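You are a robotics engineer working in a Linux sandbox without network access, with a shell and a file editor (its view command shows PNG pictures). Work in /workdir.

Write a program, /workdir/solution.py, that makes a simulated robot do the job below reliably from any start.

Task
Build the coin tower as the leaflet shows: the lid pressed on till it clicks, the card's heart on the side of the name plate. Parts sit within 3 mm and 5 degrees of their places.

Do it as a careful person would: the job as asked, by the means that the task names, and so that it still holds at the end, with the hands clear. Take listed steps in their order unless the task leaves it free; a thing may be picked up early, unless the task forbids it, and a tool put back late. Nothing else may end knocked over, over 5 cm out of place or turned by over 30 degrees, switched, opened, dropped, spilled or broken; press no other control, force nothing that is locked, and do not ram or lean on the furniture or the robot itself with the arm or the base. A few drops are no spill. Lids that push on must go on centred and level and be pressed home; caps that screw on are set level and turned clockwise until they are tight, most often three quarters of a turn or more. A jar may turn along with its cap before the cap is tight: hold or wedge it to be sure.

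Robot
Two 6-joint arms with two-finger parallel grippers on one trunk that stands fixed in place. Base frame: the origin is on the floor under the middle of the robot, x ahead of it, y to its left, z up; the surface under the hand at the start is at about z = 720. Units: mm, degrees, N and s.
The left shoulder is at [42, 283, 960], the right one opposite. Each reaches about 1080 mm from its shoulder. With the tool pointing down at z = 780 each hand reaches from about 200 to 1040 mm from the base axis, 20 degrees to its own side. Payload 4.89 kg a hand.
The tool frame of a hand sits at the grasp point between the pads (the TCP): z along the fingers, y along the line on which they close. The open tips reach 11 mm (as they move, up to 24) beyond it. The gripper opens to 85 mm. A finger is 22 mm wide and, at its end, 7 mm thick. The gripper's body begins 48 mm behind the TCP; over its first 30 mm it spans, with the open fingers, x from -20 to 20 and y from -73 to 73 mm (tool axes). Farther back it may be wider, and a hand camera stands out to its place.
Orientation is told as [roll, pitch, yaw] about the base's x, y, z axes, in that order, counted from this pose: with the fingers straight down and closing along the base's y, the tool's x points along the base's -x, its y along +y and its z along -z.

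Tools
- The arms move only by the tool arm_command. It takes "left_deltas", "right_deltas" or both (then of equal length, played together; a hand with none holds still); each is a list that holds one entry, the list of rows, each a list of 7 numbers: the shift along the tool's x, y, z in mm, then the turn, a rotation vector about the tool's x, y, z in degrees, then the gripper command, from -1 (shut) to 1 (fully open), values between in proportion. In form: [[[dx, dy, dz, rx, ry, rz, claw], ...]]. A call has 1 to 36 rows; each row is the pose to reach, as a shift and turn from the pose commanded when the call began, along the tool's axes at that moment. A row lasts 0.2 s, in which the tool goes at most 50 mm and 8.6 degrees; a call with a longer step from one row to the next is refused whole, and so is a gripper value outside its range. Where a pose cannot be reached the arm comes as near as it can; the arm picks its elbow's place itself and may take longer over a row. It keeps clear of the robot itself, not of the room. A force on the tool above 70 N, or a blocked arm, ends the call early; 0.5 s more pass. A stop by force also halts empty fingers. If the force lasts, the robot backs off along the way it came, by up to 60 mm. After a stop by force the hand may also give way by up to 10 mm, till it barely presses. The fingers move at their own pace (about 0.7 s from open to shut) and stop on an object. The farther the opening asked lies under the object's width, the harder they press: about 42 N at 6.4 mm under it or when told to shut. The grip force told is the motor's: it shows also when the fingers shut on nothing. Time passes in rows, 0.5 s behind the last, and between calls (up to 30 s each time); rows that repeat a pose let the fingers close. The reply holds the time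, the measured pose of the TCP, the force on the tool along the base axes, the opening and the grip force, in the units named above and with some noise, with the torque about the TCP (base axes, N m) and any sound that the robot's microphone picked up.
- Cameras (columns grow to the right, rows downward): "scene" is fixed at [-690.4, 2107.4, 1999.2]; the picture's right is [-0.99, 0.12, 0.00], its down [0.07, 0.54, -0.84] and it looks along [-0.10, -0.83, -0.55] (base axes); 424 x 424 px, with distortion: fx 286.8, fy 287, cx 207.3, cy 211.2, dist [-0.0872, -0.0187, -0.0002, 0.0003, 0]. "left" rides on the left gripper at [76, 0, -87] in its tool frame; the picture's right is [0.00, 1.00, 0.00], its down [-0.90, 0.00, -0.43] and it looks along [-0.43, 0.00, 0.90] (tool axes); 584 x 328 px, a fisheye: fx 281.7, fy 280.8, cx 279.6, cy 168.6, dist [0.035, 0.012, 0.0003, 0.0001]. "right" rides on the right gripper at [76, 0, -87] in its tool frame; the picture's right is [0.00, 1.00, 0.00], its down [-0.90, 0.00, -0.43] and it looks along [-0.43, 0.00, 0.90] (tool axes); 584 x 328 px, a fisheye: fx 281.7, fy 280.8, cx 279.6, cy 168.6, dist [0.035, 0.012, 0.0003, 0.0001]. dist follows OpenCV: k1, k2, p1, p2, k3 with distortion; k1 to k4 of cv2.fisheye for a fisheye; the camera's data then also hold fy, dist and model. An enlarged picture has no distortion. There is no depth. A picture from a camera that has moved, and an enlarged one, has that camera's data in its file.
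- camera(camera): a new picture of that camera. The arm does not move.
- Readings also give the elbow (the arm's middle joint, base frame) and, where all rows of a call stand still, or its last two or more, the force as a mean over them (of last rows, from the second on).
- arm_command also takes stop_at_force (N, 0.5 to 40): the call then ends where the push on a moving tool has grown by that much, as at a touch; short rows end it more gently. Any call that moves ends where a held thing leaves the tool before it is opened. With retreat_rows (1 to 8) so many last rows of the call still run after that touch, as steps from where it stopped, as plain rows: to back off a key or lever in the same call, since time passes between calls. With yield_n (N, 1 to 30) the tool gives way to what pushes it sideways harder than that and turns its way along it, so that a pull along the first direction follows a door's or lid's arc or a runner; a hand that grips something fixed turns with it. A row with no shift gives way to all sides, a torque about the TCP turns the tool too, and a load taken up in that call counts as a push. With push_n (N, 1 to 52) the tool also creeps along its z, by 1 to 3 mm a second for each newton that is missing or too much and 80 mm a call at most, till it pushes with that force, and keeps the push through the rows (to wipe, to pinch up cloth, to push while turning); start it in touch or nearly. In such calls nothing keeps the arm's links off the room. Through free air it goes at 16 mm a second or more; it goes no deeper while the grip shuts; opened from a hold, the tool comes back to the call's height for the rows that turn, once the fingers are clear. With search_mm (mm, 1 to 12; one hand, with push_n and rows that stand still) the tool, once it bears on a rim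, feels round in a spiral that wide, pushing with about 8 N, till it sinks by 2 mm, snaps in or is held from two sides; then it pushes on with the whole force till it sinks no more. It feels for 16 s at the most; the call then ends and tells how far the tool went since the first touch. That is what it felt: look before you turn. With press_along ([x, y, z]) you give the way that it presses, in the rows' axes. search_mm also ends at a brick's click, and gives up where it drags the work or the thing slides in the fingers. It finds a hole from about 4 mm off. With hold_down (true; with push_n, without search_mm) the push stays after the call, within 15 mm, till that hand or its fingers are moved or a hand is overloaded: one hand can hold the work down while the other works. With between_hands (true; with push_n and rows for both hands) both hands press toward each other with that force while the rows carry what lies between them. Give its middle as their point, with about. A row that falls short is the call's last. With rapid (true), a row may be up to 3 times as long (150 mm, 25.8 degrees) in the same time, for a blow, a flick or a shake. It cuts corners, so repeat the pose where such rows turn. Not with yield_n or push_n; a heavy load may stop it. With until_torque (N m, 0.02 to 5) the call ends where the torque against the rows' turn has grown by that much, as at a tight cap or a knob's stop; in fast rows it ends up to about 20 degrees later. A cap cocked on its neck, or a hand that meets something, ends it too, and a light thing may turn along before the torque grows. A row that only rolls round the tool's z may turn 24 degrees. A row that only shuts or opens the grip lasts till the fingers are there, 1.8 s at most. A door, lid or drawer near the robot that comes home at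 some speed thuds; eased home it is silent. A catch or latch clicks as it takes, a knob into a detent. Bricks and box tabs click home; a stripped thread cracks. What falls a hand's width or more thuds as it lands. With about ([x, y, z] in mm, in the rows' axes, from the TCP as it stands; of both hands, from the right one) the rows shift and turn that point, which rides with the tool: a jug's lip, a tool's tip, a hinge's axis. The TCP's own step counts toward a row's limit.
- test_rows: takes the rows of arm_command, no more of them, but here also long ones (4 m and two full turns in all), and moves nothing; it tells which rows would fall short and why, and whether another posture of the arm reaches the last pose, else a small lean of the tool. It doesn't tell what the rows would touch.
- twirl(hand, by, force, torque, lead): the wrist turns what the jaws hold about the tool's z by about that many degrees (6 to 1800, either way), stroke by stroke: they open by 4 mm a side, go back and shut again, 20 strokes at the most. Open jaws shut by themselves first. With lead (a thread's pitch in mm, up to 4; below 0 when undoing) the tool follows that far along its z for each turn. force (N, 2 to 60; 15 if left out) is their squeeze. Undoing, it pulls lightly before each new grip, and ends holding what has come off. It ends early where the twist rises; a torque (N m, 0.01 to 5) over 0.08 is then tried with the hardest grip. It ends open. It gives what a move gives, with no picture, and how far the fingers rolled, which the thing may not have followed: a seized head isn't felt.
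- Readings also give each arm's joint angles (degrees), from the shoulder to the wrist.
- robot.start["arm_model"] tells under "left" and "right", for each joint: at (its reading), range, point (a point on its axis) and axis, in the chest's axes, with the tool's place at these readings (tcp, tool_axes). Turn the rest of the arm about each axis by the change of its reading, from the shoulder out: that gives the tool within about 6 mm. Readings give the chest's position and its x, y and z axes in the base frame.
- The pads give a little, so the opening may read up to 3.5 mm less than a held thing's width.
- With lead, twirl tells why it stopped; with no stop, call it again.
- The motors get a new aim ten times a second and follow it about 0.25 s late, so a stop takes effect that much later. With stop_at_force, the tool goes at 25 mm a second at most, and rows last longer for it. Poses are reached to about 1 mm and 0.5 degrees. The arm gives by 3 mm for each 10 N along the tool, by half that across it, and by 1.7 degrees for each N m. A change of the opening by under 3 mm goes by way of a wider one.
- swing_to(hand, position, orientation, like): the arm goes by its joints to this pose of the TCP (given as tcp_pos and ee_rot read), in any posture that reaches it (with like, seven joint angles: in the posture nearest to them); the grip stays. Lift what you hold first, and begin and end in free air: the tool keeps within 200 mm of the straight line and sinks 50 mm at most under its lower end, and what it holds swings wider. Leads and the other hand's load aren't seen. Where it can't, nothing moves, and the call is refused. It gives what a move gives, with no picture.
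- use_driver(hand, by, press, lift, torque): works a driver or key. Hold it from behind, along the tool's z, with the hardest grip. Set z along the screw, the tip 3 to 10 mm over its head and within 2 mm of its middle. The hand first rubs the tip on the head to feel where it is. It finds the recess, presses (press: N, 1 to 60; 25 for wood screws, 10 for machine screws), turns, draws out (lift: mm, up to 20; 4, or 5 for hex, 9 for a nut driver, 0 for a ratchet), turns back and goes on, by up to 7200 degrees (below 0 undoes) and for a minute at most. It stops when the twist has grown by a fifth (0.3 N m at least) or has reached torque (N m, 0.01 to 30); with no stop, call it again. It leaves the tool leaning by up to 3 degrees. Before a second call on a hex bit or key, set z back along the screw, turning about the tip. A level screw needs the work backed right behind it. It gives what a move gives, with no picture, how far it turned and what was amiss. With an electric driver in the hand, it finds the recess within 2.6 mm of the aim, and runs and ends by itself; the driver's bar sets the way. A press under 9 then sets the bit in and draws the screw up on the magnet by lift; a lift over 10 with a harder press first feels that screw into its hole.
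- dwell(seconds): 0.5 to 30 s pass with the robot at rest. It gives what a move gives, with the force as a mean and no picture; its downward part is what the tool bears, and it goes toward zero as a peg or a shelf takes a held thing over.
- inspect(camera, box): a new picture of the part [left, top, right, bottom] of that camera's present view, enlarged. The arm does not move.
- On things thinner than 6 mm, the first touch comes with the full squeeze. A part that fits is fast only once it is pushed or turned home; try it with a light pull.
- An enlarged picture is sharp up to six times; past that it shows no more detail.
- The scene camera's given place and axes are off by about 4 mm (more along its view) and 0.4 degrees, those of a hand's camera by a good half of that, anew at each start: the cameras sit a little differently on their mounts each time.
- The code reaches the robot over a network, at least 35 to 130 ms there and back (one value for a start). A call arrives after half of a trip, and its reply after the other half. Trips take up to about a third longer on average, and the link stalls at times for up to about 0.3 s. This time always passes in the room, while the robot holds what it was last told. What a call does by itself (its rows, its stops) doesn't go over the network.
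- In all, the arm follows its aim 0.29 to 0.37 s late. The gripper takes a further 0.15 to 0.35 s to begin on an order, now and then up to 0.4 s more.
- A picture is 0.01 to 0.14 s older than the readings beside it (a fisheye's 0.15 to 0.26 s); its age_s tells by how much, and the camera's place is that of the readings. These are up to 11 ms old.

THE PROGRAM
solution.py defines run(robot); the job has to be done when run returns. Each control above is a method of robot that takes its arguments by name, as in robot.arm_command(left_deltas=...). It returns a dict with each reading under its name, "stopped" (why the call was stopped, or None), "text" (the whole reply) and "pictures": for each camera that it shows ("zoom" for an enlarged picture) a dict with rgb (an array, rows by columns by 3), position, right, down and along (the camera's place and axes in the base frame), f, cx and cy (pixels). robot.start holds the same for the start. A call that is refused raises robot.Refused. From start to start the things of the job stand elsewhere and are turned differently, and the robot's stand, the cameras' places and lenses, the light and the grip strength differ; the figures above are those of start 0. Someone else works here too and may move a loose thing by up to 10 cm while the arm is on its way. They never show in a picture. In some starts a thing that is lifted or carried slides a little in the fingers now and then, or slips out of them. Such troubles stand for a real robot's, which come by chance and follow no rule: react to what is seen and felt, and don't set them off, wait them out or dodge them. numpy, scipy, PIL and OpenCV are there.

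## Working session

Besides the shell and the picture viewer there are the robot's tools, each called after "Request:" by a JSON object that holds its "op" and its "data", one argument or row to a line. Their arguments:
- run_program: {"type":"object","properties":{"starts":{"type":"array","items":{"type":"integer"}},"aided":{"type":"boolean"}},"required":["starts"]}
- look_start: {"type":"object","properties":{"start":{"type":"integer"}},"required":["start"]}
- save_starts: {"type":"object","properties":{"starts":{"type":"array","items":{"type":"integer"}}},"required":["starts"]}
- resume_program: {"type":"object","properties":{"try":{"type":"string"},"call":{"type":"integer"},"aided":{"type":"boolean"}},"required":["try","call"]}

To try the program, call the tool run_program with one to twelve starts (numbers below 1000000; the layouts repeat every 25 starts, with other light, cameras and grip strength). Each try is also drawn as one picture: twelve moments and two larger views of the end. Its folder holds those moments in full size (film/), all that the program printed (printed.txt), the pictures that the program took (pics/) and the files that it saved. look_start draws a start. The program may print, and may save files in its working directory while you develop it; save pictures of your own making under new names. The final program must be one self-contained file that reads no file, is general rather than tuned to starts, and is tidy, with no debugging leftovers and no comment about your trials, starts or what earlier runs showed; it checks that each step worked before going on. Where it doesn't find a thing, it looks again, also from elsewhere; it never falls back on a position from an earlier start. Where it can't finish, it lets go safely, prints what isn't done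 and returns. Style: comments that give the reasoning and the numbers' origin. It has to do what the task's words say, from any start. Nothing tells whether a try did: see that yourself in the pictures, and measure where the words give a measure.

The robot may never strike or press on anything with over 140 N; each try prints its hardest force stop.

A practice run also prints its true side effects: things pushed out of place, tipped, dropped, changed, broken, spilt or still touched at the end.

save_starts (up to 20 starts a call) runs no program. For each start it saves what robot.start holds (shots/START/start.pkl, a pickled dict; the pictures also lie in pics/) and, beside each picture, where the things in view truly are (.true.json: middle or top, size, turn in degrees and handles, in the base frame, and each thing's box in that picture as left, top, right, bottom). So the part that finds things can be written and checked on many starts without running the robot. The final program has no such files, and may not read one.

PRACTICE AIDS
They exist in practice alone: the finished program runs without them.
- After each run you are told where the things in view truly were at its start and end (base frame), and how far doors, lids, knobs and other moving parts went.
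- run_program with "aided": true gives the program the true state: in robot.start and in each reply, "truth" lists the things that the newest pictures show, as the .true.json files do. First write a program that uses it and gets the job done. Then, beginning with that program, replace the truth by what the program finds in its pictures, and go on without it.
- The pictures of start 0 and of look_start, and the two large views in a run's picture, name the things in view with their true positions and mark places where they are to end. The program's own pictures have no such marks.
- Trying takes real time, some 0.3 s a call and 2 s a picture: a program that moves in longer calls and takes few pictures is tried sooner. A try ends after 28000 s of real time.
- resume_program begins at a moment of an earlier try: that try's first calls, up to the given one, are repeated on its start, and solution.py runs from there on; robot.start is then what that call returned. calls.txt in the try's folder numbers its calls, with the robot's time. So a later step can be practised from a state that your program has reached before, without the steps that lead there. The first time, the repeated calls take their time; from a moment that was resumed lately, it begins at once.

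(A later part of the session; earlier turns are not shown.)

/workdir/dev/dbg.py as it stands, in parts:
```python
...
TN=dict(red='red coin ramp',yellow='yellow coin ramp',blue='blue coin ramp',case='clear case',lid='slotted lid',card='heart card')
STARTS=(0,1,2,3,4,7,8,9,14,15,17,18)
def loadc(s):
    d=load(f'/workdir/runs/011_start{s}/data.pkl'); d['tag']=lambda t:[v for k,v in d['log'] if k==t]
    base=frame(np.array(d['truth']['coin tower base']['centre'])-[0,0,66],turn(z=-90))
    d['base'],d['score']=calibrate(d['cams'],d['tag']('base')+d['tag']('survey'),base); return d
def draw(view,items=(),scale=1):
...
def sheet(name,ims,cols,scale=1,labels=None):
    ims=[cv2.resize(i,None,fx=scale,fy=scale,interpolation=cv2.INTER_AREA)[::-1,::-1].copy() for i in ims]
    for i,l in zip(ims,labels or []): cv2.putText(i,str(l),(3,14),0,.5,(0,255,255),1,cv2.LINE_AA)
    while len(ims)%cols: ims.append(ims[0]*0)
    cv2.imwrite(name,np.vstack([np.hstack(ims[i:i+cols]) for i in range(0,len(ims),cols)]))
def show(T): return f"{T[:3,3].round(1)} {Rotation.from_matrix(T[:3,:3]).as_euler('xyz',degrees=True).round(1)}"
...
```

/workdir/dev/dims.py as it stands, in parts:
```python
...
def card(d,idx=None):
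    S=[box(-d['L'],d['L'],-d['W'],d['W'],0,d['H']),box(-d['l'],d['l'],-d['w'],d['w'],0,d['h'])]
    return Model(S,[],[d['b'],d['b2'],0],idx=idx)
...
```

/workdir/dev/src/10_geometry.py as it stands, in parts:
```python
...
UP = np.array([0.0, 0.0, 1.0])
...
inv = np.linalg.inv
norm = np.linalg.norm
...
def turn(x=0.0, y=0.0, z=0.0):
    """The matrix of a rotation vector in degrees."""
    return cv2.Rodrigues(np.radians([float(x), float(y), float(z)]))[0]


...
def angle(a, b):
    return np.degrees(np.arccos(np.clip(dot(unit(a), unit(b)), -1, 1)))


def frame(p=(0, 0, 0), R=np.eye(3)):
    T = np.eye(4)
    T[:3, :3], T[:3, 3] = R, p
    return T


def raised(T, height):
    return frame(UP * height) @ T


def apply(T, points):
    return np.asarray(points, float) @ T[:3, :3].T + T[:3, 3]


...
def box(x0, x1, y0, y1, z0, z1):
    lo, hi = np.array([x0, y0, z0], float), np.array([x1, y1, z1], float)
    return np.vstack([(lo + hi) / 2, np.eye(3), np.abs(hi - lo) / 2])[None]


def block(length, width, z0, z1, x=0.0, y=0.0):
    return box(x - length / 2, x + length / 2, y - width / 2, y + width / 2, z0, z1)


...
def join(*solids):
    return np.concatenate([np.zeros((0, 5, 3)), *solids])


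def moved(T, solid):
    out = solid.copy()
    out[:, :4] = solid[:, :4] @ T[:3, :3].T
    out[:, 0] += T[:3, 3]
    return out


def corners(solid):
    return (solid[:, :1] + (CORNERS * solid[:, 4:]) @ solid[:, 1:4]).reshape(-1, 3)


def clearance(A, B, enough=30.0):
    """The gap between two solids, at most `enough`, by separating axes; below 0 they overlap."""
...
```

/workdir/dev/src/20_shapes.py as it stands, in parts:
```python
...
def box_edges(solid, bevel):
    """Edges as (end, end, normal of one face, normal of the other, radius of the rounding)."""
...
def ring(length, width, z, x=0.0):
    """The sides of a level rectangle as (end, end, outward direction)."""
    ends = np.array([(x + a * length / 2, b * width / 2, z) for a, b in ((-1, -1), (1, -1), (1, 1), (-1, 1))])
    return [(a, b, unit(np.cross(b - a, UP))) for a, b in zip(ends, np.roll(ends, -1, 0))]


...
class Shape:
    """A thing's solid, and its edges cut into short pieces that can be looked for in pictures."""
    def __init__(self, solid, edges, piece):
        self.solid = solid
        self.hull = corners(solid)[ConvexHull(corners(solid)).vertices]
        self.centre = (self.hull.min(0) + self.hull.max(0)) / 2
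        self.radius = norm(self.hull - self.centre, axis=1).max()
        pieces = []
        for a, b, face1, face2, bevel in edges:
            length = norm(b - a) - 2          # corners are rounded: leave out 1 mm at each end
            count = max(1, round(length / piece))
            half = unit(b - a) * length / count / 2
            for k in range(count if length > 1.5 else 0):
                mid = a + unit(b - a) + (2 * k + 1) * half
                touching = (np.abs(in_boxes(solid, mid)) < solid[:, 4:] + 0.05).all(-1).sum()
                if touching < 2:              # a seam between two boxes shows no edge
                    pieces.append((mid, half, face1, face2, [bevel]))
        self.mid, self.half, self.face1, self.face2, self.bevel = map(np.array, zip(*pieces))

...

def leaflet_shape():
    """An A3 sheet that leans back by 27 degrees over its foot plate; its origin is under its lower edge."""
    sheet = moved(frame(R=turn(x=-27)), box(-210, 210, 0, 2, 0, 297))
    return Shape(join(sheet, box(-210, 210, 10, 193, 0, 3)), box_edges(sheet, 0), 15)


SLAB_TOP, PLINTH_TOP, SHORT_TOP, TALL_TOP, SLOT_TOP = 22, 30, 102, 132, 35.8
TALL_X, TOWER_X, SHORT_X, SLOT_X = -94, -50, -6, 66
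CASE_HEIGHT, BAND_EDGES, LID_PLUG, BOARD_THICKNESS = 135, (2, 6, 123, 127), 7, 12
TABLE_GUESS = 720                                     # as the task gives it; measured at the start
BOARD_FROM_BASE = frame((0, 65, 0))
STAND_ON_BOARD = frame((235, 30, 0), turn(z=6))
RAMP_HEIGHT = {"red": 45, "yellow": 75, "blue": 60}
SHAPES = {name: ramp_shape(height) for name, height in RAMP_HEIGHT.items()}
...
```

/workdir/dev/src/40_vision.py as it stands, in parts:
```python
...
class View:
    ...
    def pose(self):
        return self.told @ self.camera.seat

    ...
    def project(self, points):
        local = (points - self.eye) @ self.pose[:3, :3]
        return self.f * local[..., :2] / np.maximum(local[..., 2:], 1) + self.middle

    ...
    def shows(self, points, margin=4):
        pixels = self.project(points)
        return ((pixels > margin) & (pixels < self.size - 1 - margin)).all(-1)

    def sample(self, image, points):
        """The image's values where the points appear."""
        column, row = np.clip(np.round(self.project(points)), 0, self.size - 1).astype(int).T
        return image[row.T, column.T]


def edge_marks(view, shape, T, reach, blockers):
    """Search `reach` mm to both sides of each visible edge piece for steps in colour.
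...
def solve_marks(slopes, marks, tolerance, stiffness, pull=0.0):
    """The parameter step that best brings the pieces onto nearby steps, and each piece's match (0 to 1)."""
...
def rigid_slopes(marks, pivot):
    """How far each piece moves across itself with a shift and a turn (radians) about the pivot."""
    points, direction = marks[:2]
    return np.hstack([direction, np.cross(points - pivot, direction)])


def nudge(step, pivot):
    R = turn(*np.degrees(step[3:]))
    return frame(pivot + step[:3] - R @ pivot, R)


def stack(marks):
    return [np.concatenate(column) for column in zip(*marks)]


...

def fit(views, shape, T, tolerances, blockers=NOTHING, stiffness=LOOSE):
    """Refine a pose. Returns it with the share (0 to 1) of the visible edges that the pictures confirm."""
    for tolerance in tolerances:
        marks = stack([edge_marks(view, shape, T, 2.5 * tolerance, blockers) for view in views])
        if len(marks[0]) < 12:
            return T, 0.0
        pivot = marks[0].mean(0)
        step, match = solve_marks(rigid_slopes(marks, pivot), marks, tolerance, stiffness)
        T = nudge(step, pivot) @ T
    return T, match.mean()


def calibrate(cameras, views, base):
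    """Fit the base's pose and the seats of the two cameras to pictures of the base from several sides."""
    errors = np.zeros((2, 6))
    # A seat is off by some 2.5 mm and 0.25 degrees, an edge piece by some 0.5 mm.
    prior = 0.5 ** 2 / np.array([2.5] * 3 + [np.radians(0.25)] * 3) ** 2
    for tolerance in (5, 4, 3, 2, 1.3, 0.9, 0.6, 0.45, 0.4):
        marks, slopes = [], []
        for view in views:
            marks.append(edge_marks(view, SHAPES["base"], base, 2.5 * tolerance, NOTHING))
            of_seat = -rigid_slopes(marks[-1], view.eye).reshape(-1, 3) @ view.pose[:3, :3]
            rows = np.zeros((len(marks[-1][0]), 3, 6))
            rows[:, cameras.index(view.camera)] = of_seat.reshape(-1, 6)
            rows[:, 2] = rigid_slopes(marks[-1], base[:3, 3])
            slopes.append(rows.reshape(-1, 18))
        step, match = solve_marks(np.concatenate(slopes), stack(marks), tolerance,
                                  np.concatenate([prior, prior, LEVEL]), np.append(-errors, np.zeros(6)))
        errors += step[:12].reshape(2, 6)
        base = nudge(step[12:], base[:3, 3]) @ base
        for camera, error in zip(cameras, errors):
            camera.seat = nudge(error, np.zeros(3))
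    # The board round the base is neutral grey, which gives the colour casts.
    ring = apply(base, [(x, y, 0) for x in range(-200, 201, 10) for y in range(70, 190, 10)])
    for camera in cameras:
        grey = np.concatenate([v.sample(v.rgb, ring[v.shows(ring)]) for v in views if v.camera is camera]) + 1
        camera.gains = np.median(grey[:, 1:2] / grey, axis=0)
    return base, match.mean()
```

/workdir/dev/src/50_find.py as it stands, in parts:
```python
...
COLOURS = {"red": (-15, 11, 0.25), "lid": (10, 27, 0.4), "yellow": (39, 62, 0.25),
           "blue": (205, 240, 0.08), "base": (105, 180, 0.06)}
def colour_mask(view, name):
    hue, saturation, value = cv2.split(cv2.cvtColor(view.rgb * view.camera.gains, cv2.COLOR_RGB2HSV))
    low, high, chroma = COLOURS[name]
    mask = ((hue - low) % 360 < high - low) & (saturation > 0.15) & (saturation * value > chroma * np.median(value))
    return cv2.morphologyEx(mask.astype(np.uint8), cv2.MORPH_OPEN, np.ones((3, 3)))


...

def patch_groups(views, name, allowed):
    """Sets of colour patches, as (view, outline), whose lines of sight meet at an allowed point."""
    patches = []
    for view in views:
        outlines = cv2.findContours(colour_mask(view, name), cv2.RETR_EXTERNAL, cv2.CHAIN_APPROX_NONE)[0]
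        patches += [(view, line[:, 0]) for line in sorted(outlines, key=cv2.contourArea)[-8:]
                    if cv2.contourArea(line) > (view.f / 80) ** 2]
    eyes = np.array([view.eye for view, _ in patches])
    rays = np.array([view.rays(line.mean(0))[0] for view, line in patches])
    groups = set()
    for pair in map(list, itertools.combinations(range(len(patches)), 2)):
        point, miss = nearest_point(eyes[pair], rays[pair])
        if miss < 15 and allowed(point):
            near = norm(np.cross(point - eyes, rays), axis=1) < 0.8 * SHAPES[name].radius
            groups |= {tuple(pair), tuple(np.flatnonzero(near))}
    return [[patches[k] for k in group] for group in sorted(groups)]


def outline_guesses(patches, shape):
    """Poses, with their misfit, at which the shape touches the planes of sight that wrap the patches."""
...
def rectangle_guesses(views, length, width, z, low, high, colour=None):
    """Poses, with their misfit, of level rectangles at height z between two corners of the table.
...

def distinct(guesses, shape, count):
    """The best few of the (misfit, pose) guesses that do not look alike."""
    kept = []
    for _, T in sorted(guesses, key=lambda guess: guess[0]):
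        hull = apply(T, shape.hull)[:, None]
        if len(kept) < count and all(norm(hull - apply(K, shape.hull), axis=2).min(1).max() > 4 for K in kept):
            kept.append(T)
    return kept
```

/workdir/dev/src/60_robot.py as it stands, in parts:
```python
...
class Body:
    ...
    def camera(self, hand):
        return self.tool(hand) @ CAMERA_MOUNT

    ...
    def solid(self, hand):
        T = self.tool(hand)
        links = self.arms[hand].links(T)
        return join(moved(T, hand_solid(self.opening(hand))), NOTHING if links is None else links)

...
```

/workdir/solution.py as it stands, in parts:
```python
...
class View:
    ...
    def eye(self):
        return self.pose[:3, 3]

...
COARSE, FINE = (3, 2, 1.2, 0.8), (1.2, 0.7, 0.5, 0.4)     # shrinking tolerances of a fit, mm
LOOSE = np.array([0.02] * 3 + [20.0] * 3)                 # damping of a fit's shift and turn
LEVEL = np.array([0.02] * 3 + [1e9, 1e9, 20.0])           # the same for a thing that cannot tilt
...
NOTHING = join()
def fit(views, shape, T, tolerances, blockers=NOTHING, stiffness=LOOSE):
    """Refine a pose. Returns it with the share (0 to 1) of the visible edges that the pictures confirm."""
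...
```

View /workdir/pics/c.png

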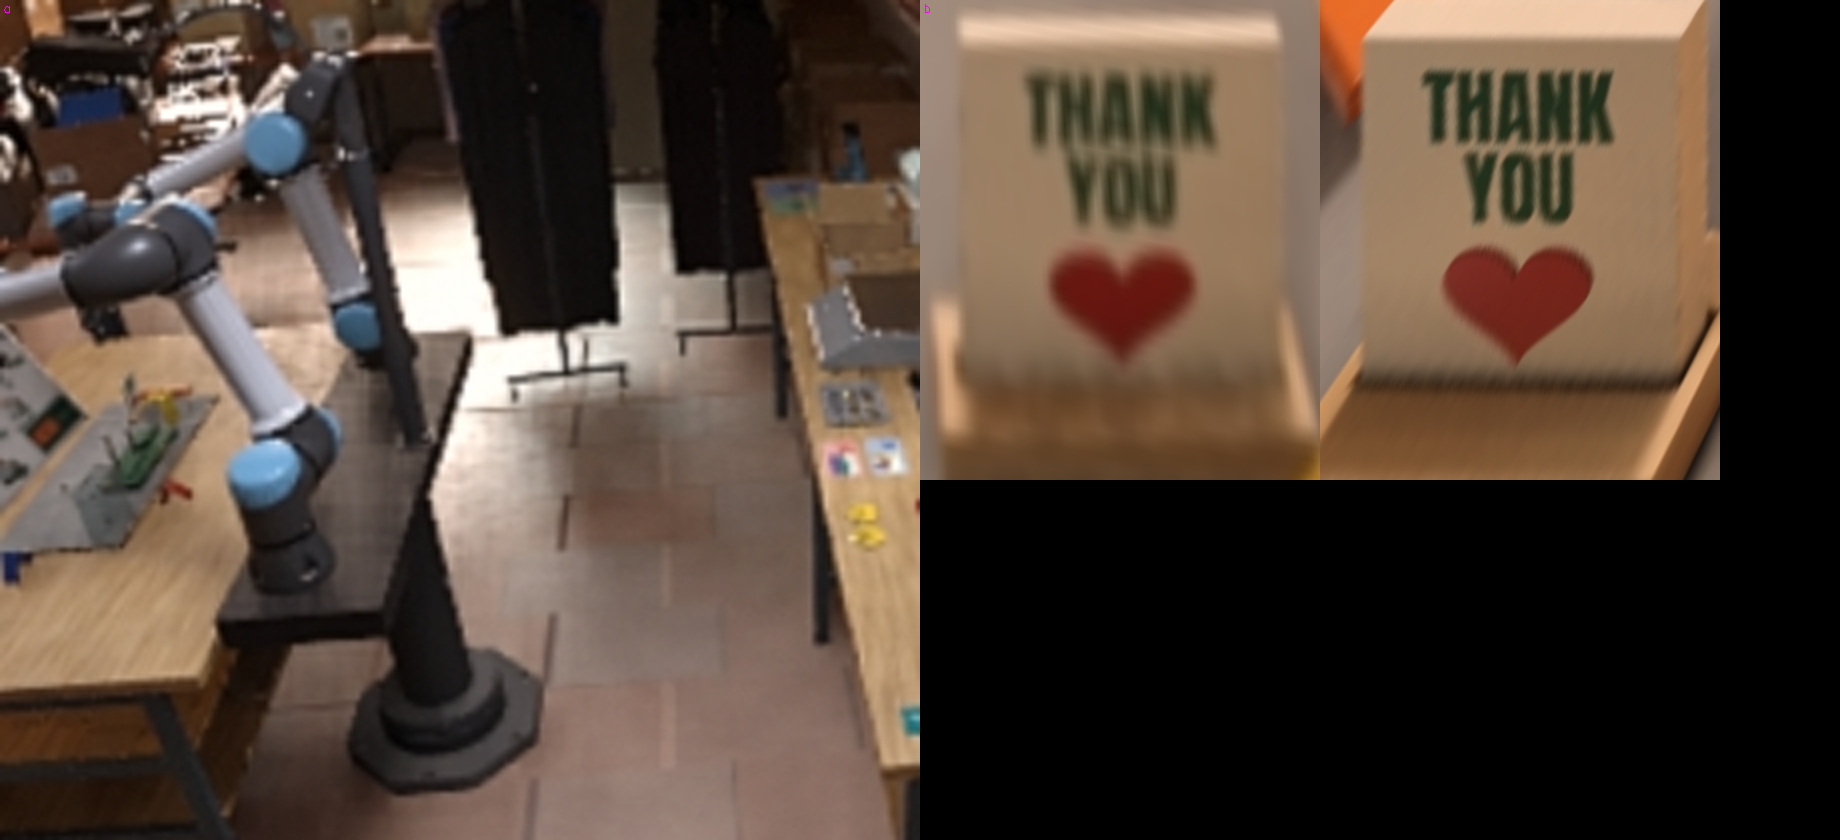

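```bash
cd /workdir && python3 - <<'E'
p='/workdir/dev/src/20_shapes.py'; s=open(p).read()
s=s.replace("leans back by 27 degrees","leans back by 30 degrees").replace("moved(frame(R=turn(x=-27)), box(-210, 210, 0, 2, 0, 297))","moved(frame((0, 0, 6), turn(x=-30)), box(-210, 210, 0, 2, 0, 297))")
open(p,'w').write(s)
p='/workdir/dev/src/50_find.py'; s=open(p).read()
s+='''def best_fit(views, shape, guesses, blockers=NOTHING, stiffness=LOOSE):
    """Fit each guess, then shake the best, as a fit can catch on an edge next to the right one."""
    def best_of(poses):
        return max((fit(views, shape, T, COARSE, blockers, stiffness) for T in poses), key=lambda found: found[1])[0]

    if not guesses:
        return None, 0.0
    T = best_of(guesses)
    shakes = np.random.default_rng(0).normal(0, [2.5] * 3 + [0.05] * 3, (8, 6)) * (stiffness < 1e3)
    T = best_of([T] + [nudge(shake, apply(T, shape.centre)) @ T for shake in shakes])
    return fit(views, shape, T, FINE, blockers, stiffness)


def resting(shape, R, x, y, z):
    """The pose of a shape turned by R, its middle over (x, y) and its lowest corner at height z."""
    middle = R @ shape.centre
    return frame((x - middle[0], y - middle[1], z - (shape.hull @ R[2]).min()), R)


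def right_way_up(views, case):
    """The case's bands look the same upside down; the top is where tinted wall goes on past the band."""
    wall = np.concatenate([np.linspace(a, b, int(norm(b - a)))[4:-4] for a, b, _ in ring(111, 41, 0)])

    def collar(T):
        steps = []
        for view in views:
            tint = np.log((view.rgb[..., 1:].sum(2) + 9) / (view.rgb[..., 0] + 9))
            within, beyond = (apply(T, wall + UP * (CASE_HEIGHT + dz)) for dz in (-4, 5))
            steps += list((view.sample(tint, within) - view.sample(tint, beyond))[view.shows(beyond)])
        return np.clip(steps, -0.1, 0.1).sum()

    return max(case, case @ frame(UP * (BAND_EDGES[0] + BAND_EDGES[-1]), turn(x=180)), key=collar)


def heart_seen(views, card):
    """The largest share of the heart's place that shows red in a picture of the card's front."""
    heart = apply(card, [(x, -2, z) for x in range(-8, 9, 4) for z in range(28, 43, 4)])
    return max([view.sample(colour_mask(view, "red"), heart).mean() for view in views
                if angle(view.eye - heart[0], -card[:3, 1]) < 80 and view.shows(heart).all()], default=0)


def find(views, name, low, high, hints=(), blockers=NOTHING):
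    """Search the space between two corners, the lower one on the table, for a part. Returns pose and score."""
    shape, table = SHAPES[name], low[2]
    guesses = []
    if name in COLOURS:
        for patches in patch_groups(views, name, low, high):
            guesses += [(misfit, T) for misfit, T in outline_guesses(patches, shape)
                        if apply(T, shape.hull)[:, 2].min() > table - 8]
    else:
        for R, z in itertools.product(RESTS[name], (table, table + BOARD_THICKNESS)):
            length, width, height = np.ptp(shape.hull @ R.T, axis=0)
            guesses += [(misfit, T @ resting(shape, R, 0, 0, -height))
                        for misfit, T in rectangle_guesses(views, length, width, z + height, low, high)]
    T, score = best_fit(views, shape, [*hints, *distinct(guesses, shape, 16)], blockers)
    if name == "case":
        T = right_way_up(views, T)
    if name == "card":
        flips = [nudge(np.array([0, 0, 0, *axis]) * np.pi, shape.centre) for axis in np.eye(4, 3, -1)]
        T = max((T @ flip for flip in flips), key=lambda card: heart_seen(views, card) > 0.6)
    return T, score


def find_leaflet(views, board):
    """The leaflet stands behind the board: find the pose with paper inside its border and wood outside."""
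    R = turn(x=-30)
    border = np.array([(x, 0, 0) for x in range(-200, 201, 40)] + [(x, 0, z) for x in (-210, 210) for z in (20, 50, 80)])
    outward = np.where(border[:, 2:] > 0, np.sign(border) * [1, 0, 0], -UP)
    inside, outside = ((border + gap * outward) @ R.T for gap in (-5, 8))
    places = apply(board, [(x, y, 6 - BOARD_THICKNESS) for x in range(-300, 300, 6) for y in range(60, 300, 5)])
    colours = [cv2.cvtColor(view.rgb * view.camera.gains, cv2.COLOR_RGB2HSV)[..., 1].clip(0, 0.3) for view in views]
    guesses = []
    for yaw in range(-24, 25, 2):
        R = board[:3, :3] @ turn(z=yaw)
        misfit = sum((view.sample(colour, places[:, None] + inside @ R.T)
                      - view.sample(colour, places[:, None] + outside @ R.T)).sum(1) for view, colour in zip(views, colours))
        guesses += [(misfit[k], frame(places[k] - 6 * UP, R)) for k in np.argsort(misfit)[:5]]
    return best_fit(views, SHAPES["leaflet"], distinct(guesses, SHAPES["leaflet"], 8), stiffness=LEVEL)


'''
s=s.replace('''def patch_groups(views, name, allowed):
    """Sets of colour patches, as (view, outline), whose lines of sight meet at an allowed point."""''','''def patch_groups(views, name, low, high):
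    """Sets of colour patches, as (view, outline), whose lines of sight meet between two corners."""''')
s=s.replace("if miss < 15 and allowed(point):","if miss < 15 and (point > low - 15).all() and (point < high).all():")
open(p,'w').write(s)
p='/workdir/dev/src/20_shapes.py'; s=open(p).read()
s=s.rstrip()+'''
RESTS = {"case": [np.eye(3), turn(x=90), turn(y=90)], "card": [turn(x=-90)]}


'''
open(p,'w').write(s)
E
cat > dev/t3.py <<'E'
from dbg import *
for s in STARTS:
    d=loadc(s); V=d['tag']('survey'); B=d['base']@BOARD_FROM_BASE; t0=time.time()
    L,sc=find_leaflet(V,B); row=f'{s} leaflet {show(inv(B)@L)} {sc:.2f} {time.time()-t0:.1f}s'
    bl=join(moved(L,SHAPES['leaflet'].solid),moved(d['base'],SHAPES['base'].solid),moved(B,SHAPES['board'].solid[1:]))
    lo,hi=np.array([310,-580,B[2,3]-12]),np.array([1000,580,830])
    for n in TN:
        T,sc=find(V,n,lo,hi,[B@STAND_ON_BOARD]*(n=='card'),bl)
        row+=f' | {n} {sc:.2f} e{norm(apply(T,SHAPES[n].centre)-d["truth"][TN[n]]["centre"]):.0f} t{angle(T[:3,2],UP):.0f}'
    print(row,f'heart {heart_seen(V,T):.2f} {time.time()-t0:.0f}s')
E
python3 dev/t3.py
```

```text
0 leaflet [ 61.2 180.5 -12.1] [ 0.   0.  -3.7] 0.52 1.1s | red 0.41 e1 t149 | yellow 0.46 e1 t0 | blue 0.55 e1 t43 | case 0.39 e1 t1 | lid 0.55 e0 t25 | card 0.47 e1 t0 heart 0.85 15s
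1 leaflet [ -3.9 148.8 -12.2] [ 0.  0. -0.] 0.61 1.0s | red 0.44 e1 t149 | yellow 0.59 e1 t0 | blue 0.56 e1 t0 | case 0.37 e2 t93 | lid 0.63 e0 t1 | card 0.57 e1 t0 heart 0.95 15s
2 leaflet [ 20.7 191.6 -11.8] [-0.   0.  -0.3] 0.52 1.0s | red 0.41 e1 t1 | yellow 0.34 e1 t1 | blue 0.48 e1 t0 | case 0.30 e2 t2 | lid 0.61 e2 t0 | card 0.57 e446 t95 heart 0.00 15s
3 leaflet [  3.9 163.5 -11.1] [ 0.  -0.  -3.9] 0.52 1.0s | red 0.46 e2 t0 | yellow 0.49 e1 t0 | blue 0.49 e1 t1 | case 0.38 e2 t0 | lid 0.63 e0 t7 | card 0.65 e2 t0 heart 1.00 15s
4 leaflet [-91.6 179.2 -11.9] [ 0.  -0.   3.5] 0.70 1.0s | red 0.51 e1 t0 | yellow 0.48 e0 t0 | blue 0.76 e1 t90 | case 0.39 e1 t93 | lid 0.59 e1 t1 | card 0.63 e1 t0 heart 1.00 15s
7 leaflet [251.5  75.   -7.1] [0. 0. 5.] 0.11 0.9s | red 0.43 e1 t31 | yellow 0.53 e1 t0 | blue 0.50 e1 t44 | case 0.30 e1 t1 | lid 0.50 e1 t1 | card 0.56 e1 t0 heart 0.60 15s
8 leaflet [ -7.9 177.2 -11.8] [-0. -0. -7.] 0.50 1.0s | red 0.41 e1 t18 | yellow 0.50 e1 t90 | blue 0.46 e1 t1 | case 0.35 e2 t1 | lid 0.56 e2 t2 | card 0.55 e2 t0 heart 0.95 15s
9 leaflet [-73.6 183.8 -11.3] [ 0.  -0.  -5.9] 0.56 1.0s | red 0.38 e1 t0 | yellow 0.51 e2 t90 | blue 0.45 e1 t0 | case 0.35 e2 t88 | lid 0.47 e1 t1 | card 0.57 e328 t90 heart 0.00 15s
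14 leaflet [173.1  74.1 -11.9] [ -0.    0.  -13.9] 0.12 1.0s | red 0.45 e1 t2 | yellow 0.42 e15 t94 | blue 0.50 e1 t0 | case 0.35 e1 t91 | lid 0.36 e6 t15 | card 0.38 e2 t0 heart 0.10 15s
15 leaflet [-107.6  171.8  -11.7] [-0.  -0.  -2.1] 0.58 1.0s | red 0.46 e2 t0 | yellow 0.55 e1 t90 | blue 0.54 e1 t0 | case 0.45 e2 t91 | lid 0.60 e2 t2 | card 0.67 e329 t91 heart 0.00 15s
17 leaflet [-67.5 192.8 -12.3] [ 0. -0. -7.] 0.65 1.0s | red 0.36 e1 t180 | yellow 0.49 e1 t0 | blue 0.49 e1 t0 | case 0.38 e2 t92 | lid 0.58 e1 t1 | card 0.41 e2 t1 heart 1.00 15s
18 leaflet [ 78.2 186.1 -12.1] [ 0.  -0.   0.3] 0.61 1.0s | red 0.63 e1 t90 | yellow 0.46 e2 t0 | blue 0.53 e1 t0 | case 0.45 e1 t90 | lid 0.60 e1 t0 | card 0.52 e1 t0 heart 1.00 15s
```

```bash
cd /workdir && cat > dev/t2.py <<'E'
from dbg import *
ims=[];lab=[]
for s in (7,14):
    d=loadc(s)
    ims+=[draw(v) for v in d['tag']('survey')]
sheet('pics/a.png',ims,4,.7,lab)
E
python3 dev/t2.py
```

```text
(no output)
```

View /workdir/pics/a.png

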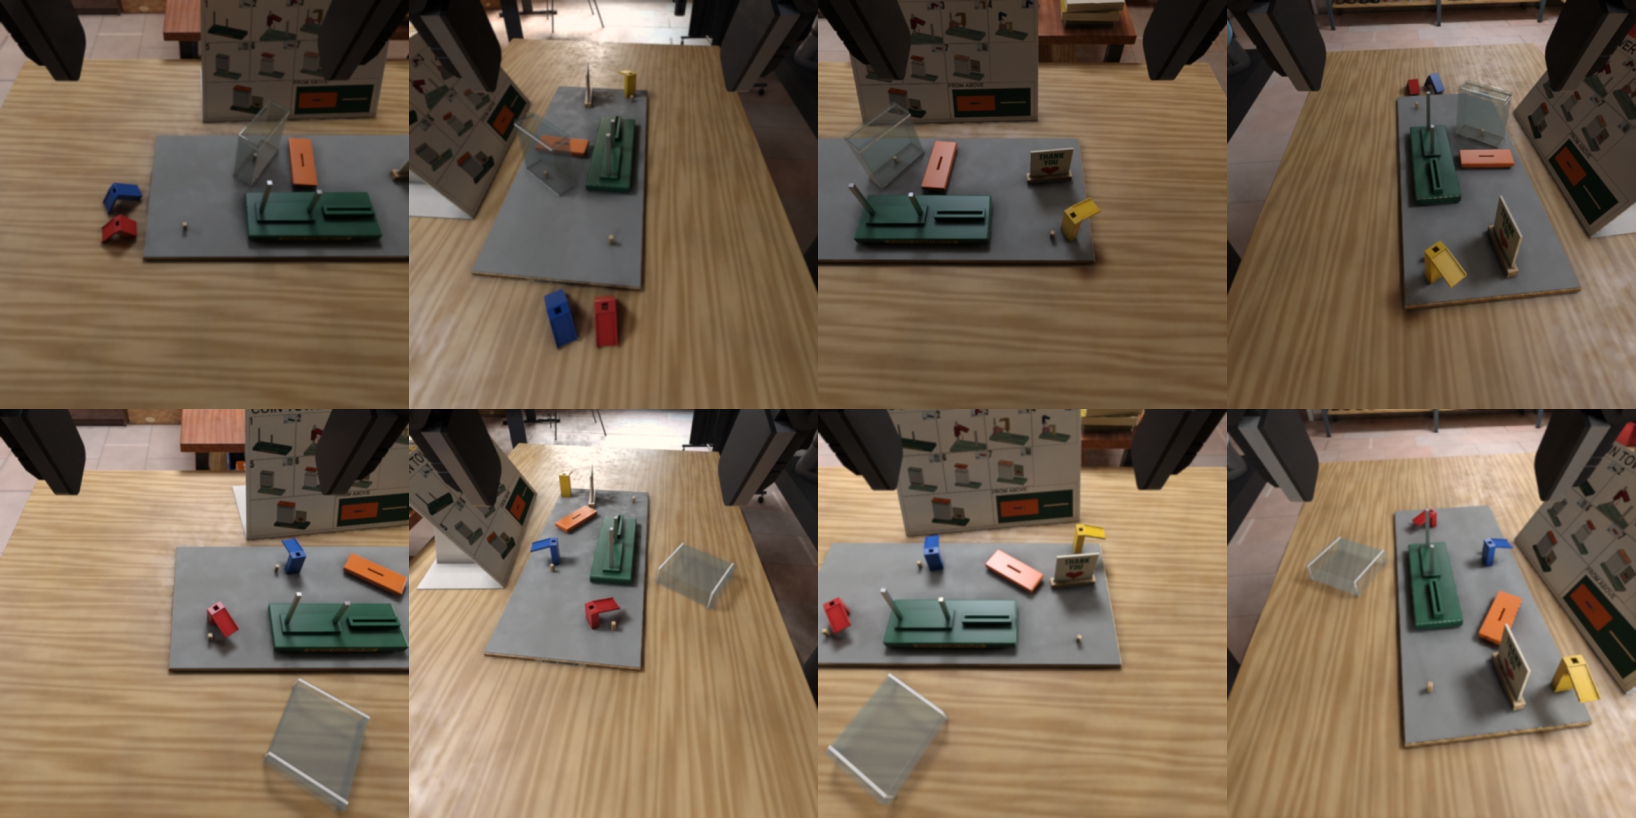

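```bash
cd /workdir && cat > dev/t2.py <<'E'
from dbg import *
d=loadc(1); V=d['tag']('survey'); L,sc=find_leaflet(V,d['base']@BOARD_FROM_BASE)
F=L@frame((0,0,6),turn(x=-30)); v=V[2]
P=np.array([[(x,0,z) for x in np.arange(-10,220,.5)] for z in np.arange(0,120,.5)])
px=v.project(apply(F,P)).astype(np.float32); im=cv2.remap(v.rgb*v.camera.gains,px,None,1)
def ed(pr,o):
    g=norm(np.diff(pr,axis=0),axis=1); return [o+(k+.5)*.5 for k in range(1,len(g)-1) if g[k]>8 and g[k]>=g[max(0,k-5):k+6].max()]
print(ed(im[110:116].mean(0),-10),ed(im[:,80:90].mean(1),0))
E
python3 dev/t2.py
```

```text
[-1.25, 2.25, 9.75, 19.25, 107.25, 191.75, 202.25] [10.25, 27.25, 62.75, 79.25, 85.25, 90.25, 96.25, 107.75, 116.75]
```

```bash
cd /workdir && python3 - <<'E'
p='/workdir/dev/src/20_shapes.py'; s=open(p).read()
a=s.index('def leaflet_shape'); b=s.index('SLAB_TOP, PLINTH_TOP, SHORT')
s=s[:a]+'''def leaflet_shape():
    """An A3 sheet that leans back over its foot plate; its view from above is a dark panel round an orange one."""
    sheet = moved(SHEET, block(420, 297, -2, 0, y=148.5))
    panels = moved(SHEET, join(block(182, 69, -1, 0, 100.7, 44.7), block(88, 35.5, -1, 0, *PRINTED_LID[:2])))
    printed = [(a, b, SHEET[:3, 2], SHEET[:3, 2], 0) for a, b, *faces, _ in box_edges(raised(np.eye(4), 0) is None or panels, 0)]
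    return Shape(join(sheet, box(-210, 210, 10, 193, 0, 3)), box_edges(sheet, 0) + printed, 15)


'''+s[b:]
s=s.replace('''    panels = moved(SHEET, join(block(182, 69, -1, 0, 100.7, 44.7), block(88, 35.5, -1, 0, *PRINTED_LID[:2])))
    printed = [(a, b, SHEET[:3, 2], SHEET[:3, 2], 0) for a, b, *faces, _ in box_edges(raised(np.eye(4), 0) is None or panels, 0)]
''','''    printed = [(*apply(PRINTED_LID, [a, b]), PRINTED_LID[:3, 2], PRINTED_LID[:3, 2], 0)
               for a, b, _ in ring(88, 35.5, 0) + ring(182, 69, 0, x=37.5)]
''').replace("sheet = moved(SHEET, block(420, 297, -2, 0, y=148.5))","sheet = moved(PRINTED_LID, block(420, 297, -2, 0, -63.3, 103.5))")
s=s.replace("RAMP_HEIGHT = {","PRINTED_LID = frame((0, 0, 6), turn(x=60)) @ frame((63.3, 45, 0))\nRAMP_HEIGHT = {")
open(p,'w').write(s)

p='/workdir/dev/src/40_vision.py'; s=open(p).read()
a=s.index('def fit('); b=s.index('def calibrate')
s=s[:a]+'''def fit(views, shape, T, tolerances, blockers=NOTHING, stiffness=LOOSE):
    """Refine a pose. Returns it with a score: the share of the visible edges that the pictures confirm."""
    pixel = np.mean([norm(view.eye - T[:3, 3]) / view.f for view in views])
    for tolerance in np.maximum(tolerances, 0.6 * pixel):
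        marks = stack([edge_marks(view, shape, T, 2.5 * tolerance, blockers) for view in views])
        if len(marks[0]) < 12:
            return T, 0.0
        pivot = marks[0].mean(0)
        step, match = solve_marks(rigid_slopes(marks, pivot), marks, tolerance, stiffness)
        T = nudge(step, pivot) @ T
    return T, match.sum() / max(len(match), 0.4 * len(shape.mid))     # a few edges alone prove little


'''+s[b:]
open(p,'w').write(s)

p='/workdir/dev/src/50_find.py'; s=open(p).read()
s=s.replace('''"""Sets of colour patches, as (view, outline), whose lines of sight meet between two corners."""''','''"""Points between two corners where sights to colour patches meet, each with its (view, outline) pairs."""''')
s=s.replace("groups = set()","groups = {}").replace("groups |= {tuple(pair), tuple(np.flatnonzero(near))}","groups[tuple(pair)] = groups[tuple(np.flatnonzero(near))] = point")
s=s.replace("return [[patches[k] for k in group] for group in sorted(groups)]","return [(point, [patches[k] for k in group]) for group, point in groups.items()]")
a=s.index('def heart_seen')
s=s[:a]+'''def shows_heart(views, card):
    """Whether the place of the heart is far redder than the blank paper beside it."""
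    heart, paper = (apply(card, list(itertools.product(xs, [-2], range(28, 43, 3)))) for xs in ((-6, 0, 6), (-30, 30)))

    def redness(view, points):
        red, green, _ = view.sample(view.rgb, points).T + 1
        return np.median(red / green)

    return any(redness(view, heart) > 1.4 * redness(view, paper) for view in views
               if angle(view.eye - heart[0], -card[:3, 1]) < 80 and view.shows(heart).all())


def find(views, name, low, high, hints=(), blockers=NOTHING):
    """Search the space between two corners, the lower one on the table, for a part. Returns pose and score."""
    shape, table = SHAPES[name], low[2]
    guesses = []
    if name in COLOURS:
        for _, patches in patch_groups(views, name, low, high):
            guesses += outline_guesses(patches, shape)
    else:
        for R, z in itertools.product(RESTS[name], (table, table + BOARD_THICKNESS)):
            length, width, height = np.ptp(shape.hull @ R.T, axis=0)
            guesses += [(misfit, T @ resting(shape, R, 0, 0, -height))
                        for misfit, T in rectangle_guesses(views, length, width, z + height, low, high)]
    T, score = best_fit(views, shape, [*hints, *distinct(guesses, shape, blockers)], blockers)
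    if name == "case" and score:
        T = right_way_up(views, T)
    if name == "card" and score:
        flips = [nudge(np.array([0, 0, 0, *axis]) * np.pi, shape.centre) for axis in np.eye(4, 3, -1)]
        T = max((T @ flip for flip in flips), key=lambda card: shows_heart(views, card))
    return T, score


def find_leaflet(views, board):
    """The leaflet stands behind the board and faces it; its printed orange lid gives it away."""
    x, y, z = board[:3, 3]
    groups = patch_groups(views, "lid", np.array([x + 100, y - 450, z + 20]), np.array([x + 400, y + 450, z + 60]))
    guesses = [(abs(point[2] - z + BOARD_THICKNESS - PRINTED_LID[2, 3]),
                frame(point, board[:3, :3] @ turn(z=yaw)) @ frame(-PRINTED_LID[:3, 3]))
               for point, _ in groups for yaw in range(-9, 10, 3)]
    return best_fit(views, SHAPES["leaflet"], distinct(guesses, SHAPES["leaflet"]), stiffness=LEVEL)


'''
a=s.index('def distinct'); b=s.index('def best_fit')
s=s[:a]+'''def distinct(guesses, shape, blockers=NOTHING):
    """The best of the (misfit, pose) guesses that neither look alike nor lie inside something else."""
    kept, hulls = [], np.zeros((0, *shape.hull.shape))
    for _, T in sorted(guesses, key=lambda guess: guess[0])[:2500]:
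        hull = apply(T, shape.hull)
        if len(kept) < 24 and (norm(hulls[:, None] - hull[:, None], axis=3).min(2).max(1) > 3).all():
            hulls = np.append(hulls, [hull], 0)
            if clearance(moved(T, shape.solid), blockers) > -5:
                kept.append(T)
    return kept


'''+s[b:]
open(p,'w').write(s)
E
cat > dev/t3.py <<'E'
from dbg import *
for s in STARTS:
    d=loadc(s); V=d['tag']('survey'); B=d['base']@BOARD_FROM_BASE; t0=time.time()
    L,sc=find_leaflet(V,B); row=f'{s} leaflet {show(inv(B)@L)} {sc:.2f} {time.time()-t0:.1f}s'
    bl=join(box(0,1500,-900,900,0,B[2,3]-13),moved(L,SHAPES['leaflet'].solid),moved(d['base'],SHAPES['base'].solid),moved(B,SHAPES['board'].solid[1:]))
    lo,hi=np.array([310,-580,B[2,3]-12]),np.array([1000,580,830])
    for n in TN:
        T,sc=find(V,n,lo,hi,[B@STAND_ON_BOARD]*(n=='card'),bl)
        row+=f' | {n} {sc:.2f} e{norm(apply(T,SHAPES[n].centre)-d["truth"][TN[n]]["centre"]):.0f} t{angle(T[:3,2],UP):.0f}'
    print(row,f'heart {shows_heart(V,T)} {time.time()-t0:.0f}s')
E
python3 dev/t3.py
```

```text
0 leaflet [ 61.2 180.3 -11.9] [ 0.   0.  -3.8] 0.78 0.8s | red 0.65 e1 t149 | yellow 0.65 e1 t0 | blue 0.76 e1 t43 | case 0.60 e1 t1 | lid 0.75 e0 t24 | card 0.65 e328 t90 heart False 17s
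1 leaflet [ -3.8 148.8 -12.2] [0. 0. 0.] 0.83 0.6s | red 0.73 e1 t31 | yellow 0.75 e1 t0 | blue 0.75 e1 t0 | case 0.63 e2 t93 | lid 0.78 e1 t1 | card 0.65 e444 t95 heart False 16s
2 leaflet [ 20.3 192.  -12. ] [-0.   0.  -0.3] 0.80 0.5s | red 0.58 e1 t1 | yellow 0.55 e1 t1 | blue 0.66 e1 t0 | case 0.52 e2 t2 | lid 0.77 e2 t1 | card 0.80 e430 t89 heart False 16s
3 leaflet [  3.8 163.5 -11.1] [ 0.  -0.  -3.9] 0.77 0.5s | red 0.65 e2 t0 | yellow 0.67 e1 t0 | blue 0.68 e1 t0 | case 0.57 e2 t0 | lid 0.82 e0 t7 | card 0.79 e1 t1 heart True 15s
4 leaflet [-91.8 179.3 -12.1] [-0.  -0.   3.5] 0.90 0.5s | red 0.74 e1 t1 | yellow 0.70 e0 t0 | blue 0.87 e1 t90 | case 0.71 e1 t90 | lid 0.79 e1 t1 | card 0.80 e1 t0 heart True 15s
7 leaflet [  8.5 194.1 -10.8] [0.  0.  1.8] 0.76 0.6s | red 0.67 e1 t149 | yellow 0.71 e1 t0 | blue 0.71 e1 t44 | case 0.50 e1 t1 | lid 0.64 e1 t0 | card 0.89 e236 t82 heart False 16s
8 leaflet [ -8.  177.2 -11.6] [-0.  0. -7.] 0.75 0.5s | red 0.63 e1 t18 | yellow 0.71 e1 t90 | blue 0.69 e0 t0 | case 0.56 e2 t1 | lid 0.76 e2 t1 | card 0.74 e2 t0 heart True 15s
9 leaflet [-73.4 183.8 -11.5] [ 0.  -0.  -5.8] 0.75 0.6s | red 0.60 e1 t1 | yellow 0.70 e2 t90 | blue 0.69 e1 t0 | case 0.56 e1 t88 | lid 0.64 e1 t1 | card 0.68 e2 t0 heart True 15s
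14 leaflet [ 64.4 190.5 -11.9] [0.  0.  6.8] 0.74 0.6s | red 0.68 e1 t1 | yellow 0.73 e1 t0 | blue 0.72 e1 t0 | case 0.60 e1 t90 | lid 0.69 e1 t1 | card 0.67 e1 t0 heart True 15s
15 leaflet [-107.8  171.8  -11.6] [ 0.  -0.  -2.1] 0.78 0.4s | red 0.66 e1 t0 | yellow 0.71 e1 t90 | blue 0.77 e1 t0 | case 0.66 e1 t91 | lid 0.77 e2 t1 | card 0.80 e329 t93 heart False 15s
17 leaflet [-67.3 192.6 -12.3] [ 0.  0. -7.] 0.86 0.4s | red 0.51 e2 t180 | yellow 0.69 e1 t0 | blue 0.69 e1 t0 | case 0.62 e1 t91 | lid 0.76 e1 t0 | card 0.68 e2 t1 heart True 15s
18 leaflet [ 78.  186.  -11.9] [ 0.  -0.   0.3] 0.83 0.4s | red 0.82 e1 t90 | yellow 0.65 e2 t0 | blue 0.74 e1 t0 | case 0.65 e1 t90 | lid 0.74 e1 t0 | card 0.73 e1 t0 heart True 15s
```

```bash
cd /workdir && python3 - <<'E'
p='/workdir/dev/src/20_shapes.py'; s=open(p).read()
s=s.replace('''        pieces = []
''','''        # Half turns about its main axes: the poses that are easily mistaken for the true one.
        self.flips = [nudge(np.append([0, 0, 0], np.pi * axis), self.hull.mean(0))
                      for axis in np.linalg.eigh(np.cov(self.hull.T))[1].T]
        pieces = []
''',1)
open(p,'w').write(s)
p='/workdir/dev/src/40_vision.py'; s=open(p).read()
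a=s.index('def nudge'); b=s.index('def stack'); nud=s[a:b]; s=s[:a]+s[b:]
open(p,'w').write(s)
p='/workdir/dev/src/10_geometry.py'; s=open(p).read()
s=s.replace('def apply(',nud.replace('pivot):\n','pivot):\n    """A shift and a turn (radians) about a pivot, from six numbers."""\n',1)+'def apply(',1)
open(p,'w').write(s)
p='/workdir/dev/src/50_find.py'; s=open(p).read()
s=s.replace('''    T = best_of([T] + [nudge(shake, apply(T, shape.centre)) @ T for shake in shakes])
''','''    T = best_of([T] + [nudge(shake, apply(T, shape.centre)) @ T @ flip for shake in shakes
                       for flip in [np.eye(4)] + shape.flips * (stiffness is LOOSE)])
''').replace("(8, 6))","(6, 6))")
s=s.replace('''        flips = [nudge(np.array([0, 0, 0, *axis]) * np.pi, shape.centre) for axis in np.eye(4, 3, -1)]
        T = max((T @ flip for flip in flips), key''','''        T = max([T] + [T @ flip for flip in shape.flips], key''')
open(p,'w').write(s)
E
sed -i "s/for n in TN:/for n in ('red','lid'):/" dev/t3.py; python3 dev/t3.py | cut -d'|' -f2-
```

```text
 red 0.67 e1 t31 | lid 0.75 e0 t24 heart False 4s
 red 0.73 e1 t31 | lid 0.78 e1 t1 heart False 4s
 red 0.58 e1 t1 | lid 0.77 e2 t1 heart False 3s
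 red 0.65 e2 t0 | lid 0.82 e0 t7 heart False 3s
 red 0.74 e1 t1 | lid 0.79 e1 t1 heart False 3s
 red 0.67 e1 t149 | lid 0.64 e1 t0 heart False 4s
 red 0.63 e1 t18 | lid 0.76 e2 t1 heart False 3s
 red 0.60 e1 t1 | lid 0.64 e1 t1 heart False 3s
 red 0.68 e1 t1 | lid 0.69 e1 t1 heart False 3s
 red 0.66 e1 t0 | lid 0.77 e2 t1 heart False 3s
 red 0.51 e2 t180 | lid 0.76 e1 t0 heart False 3s
 red 0.82 e1 t90 | lid 0.74 e1 t0 heart False 3s
```

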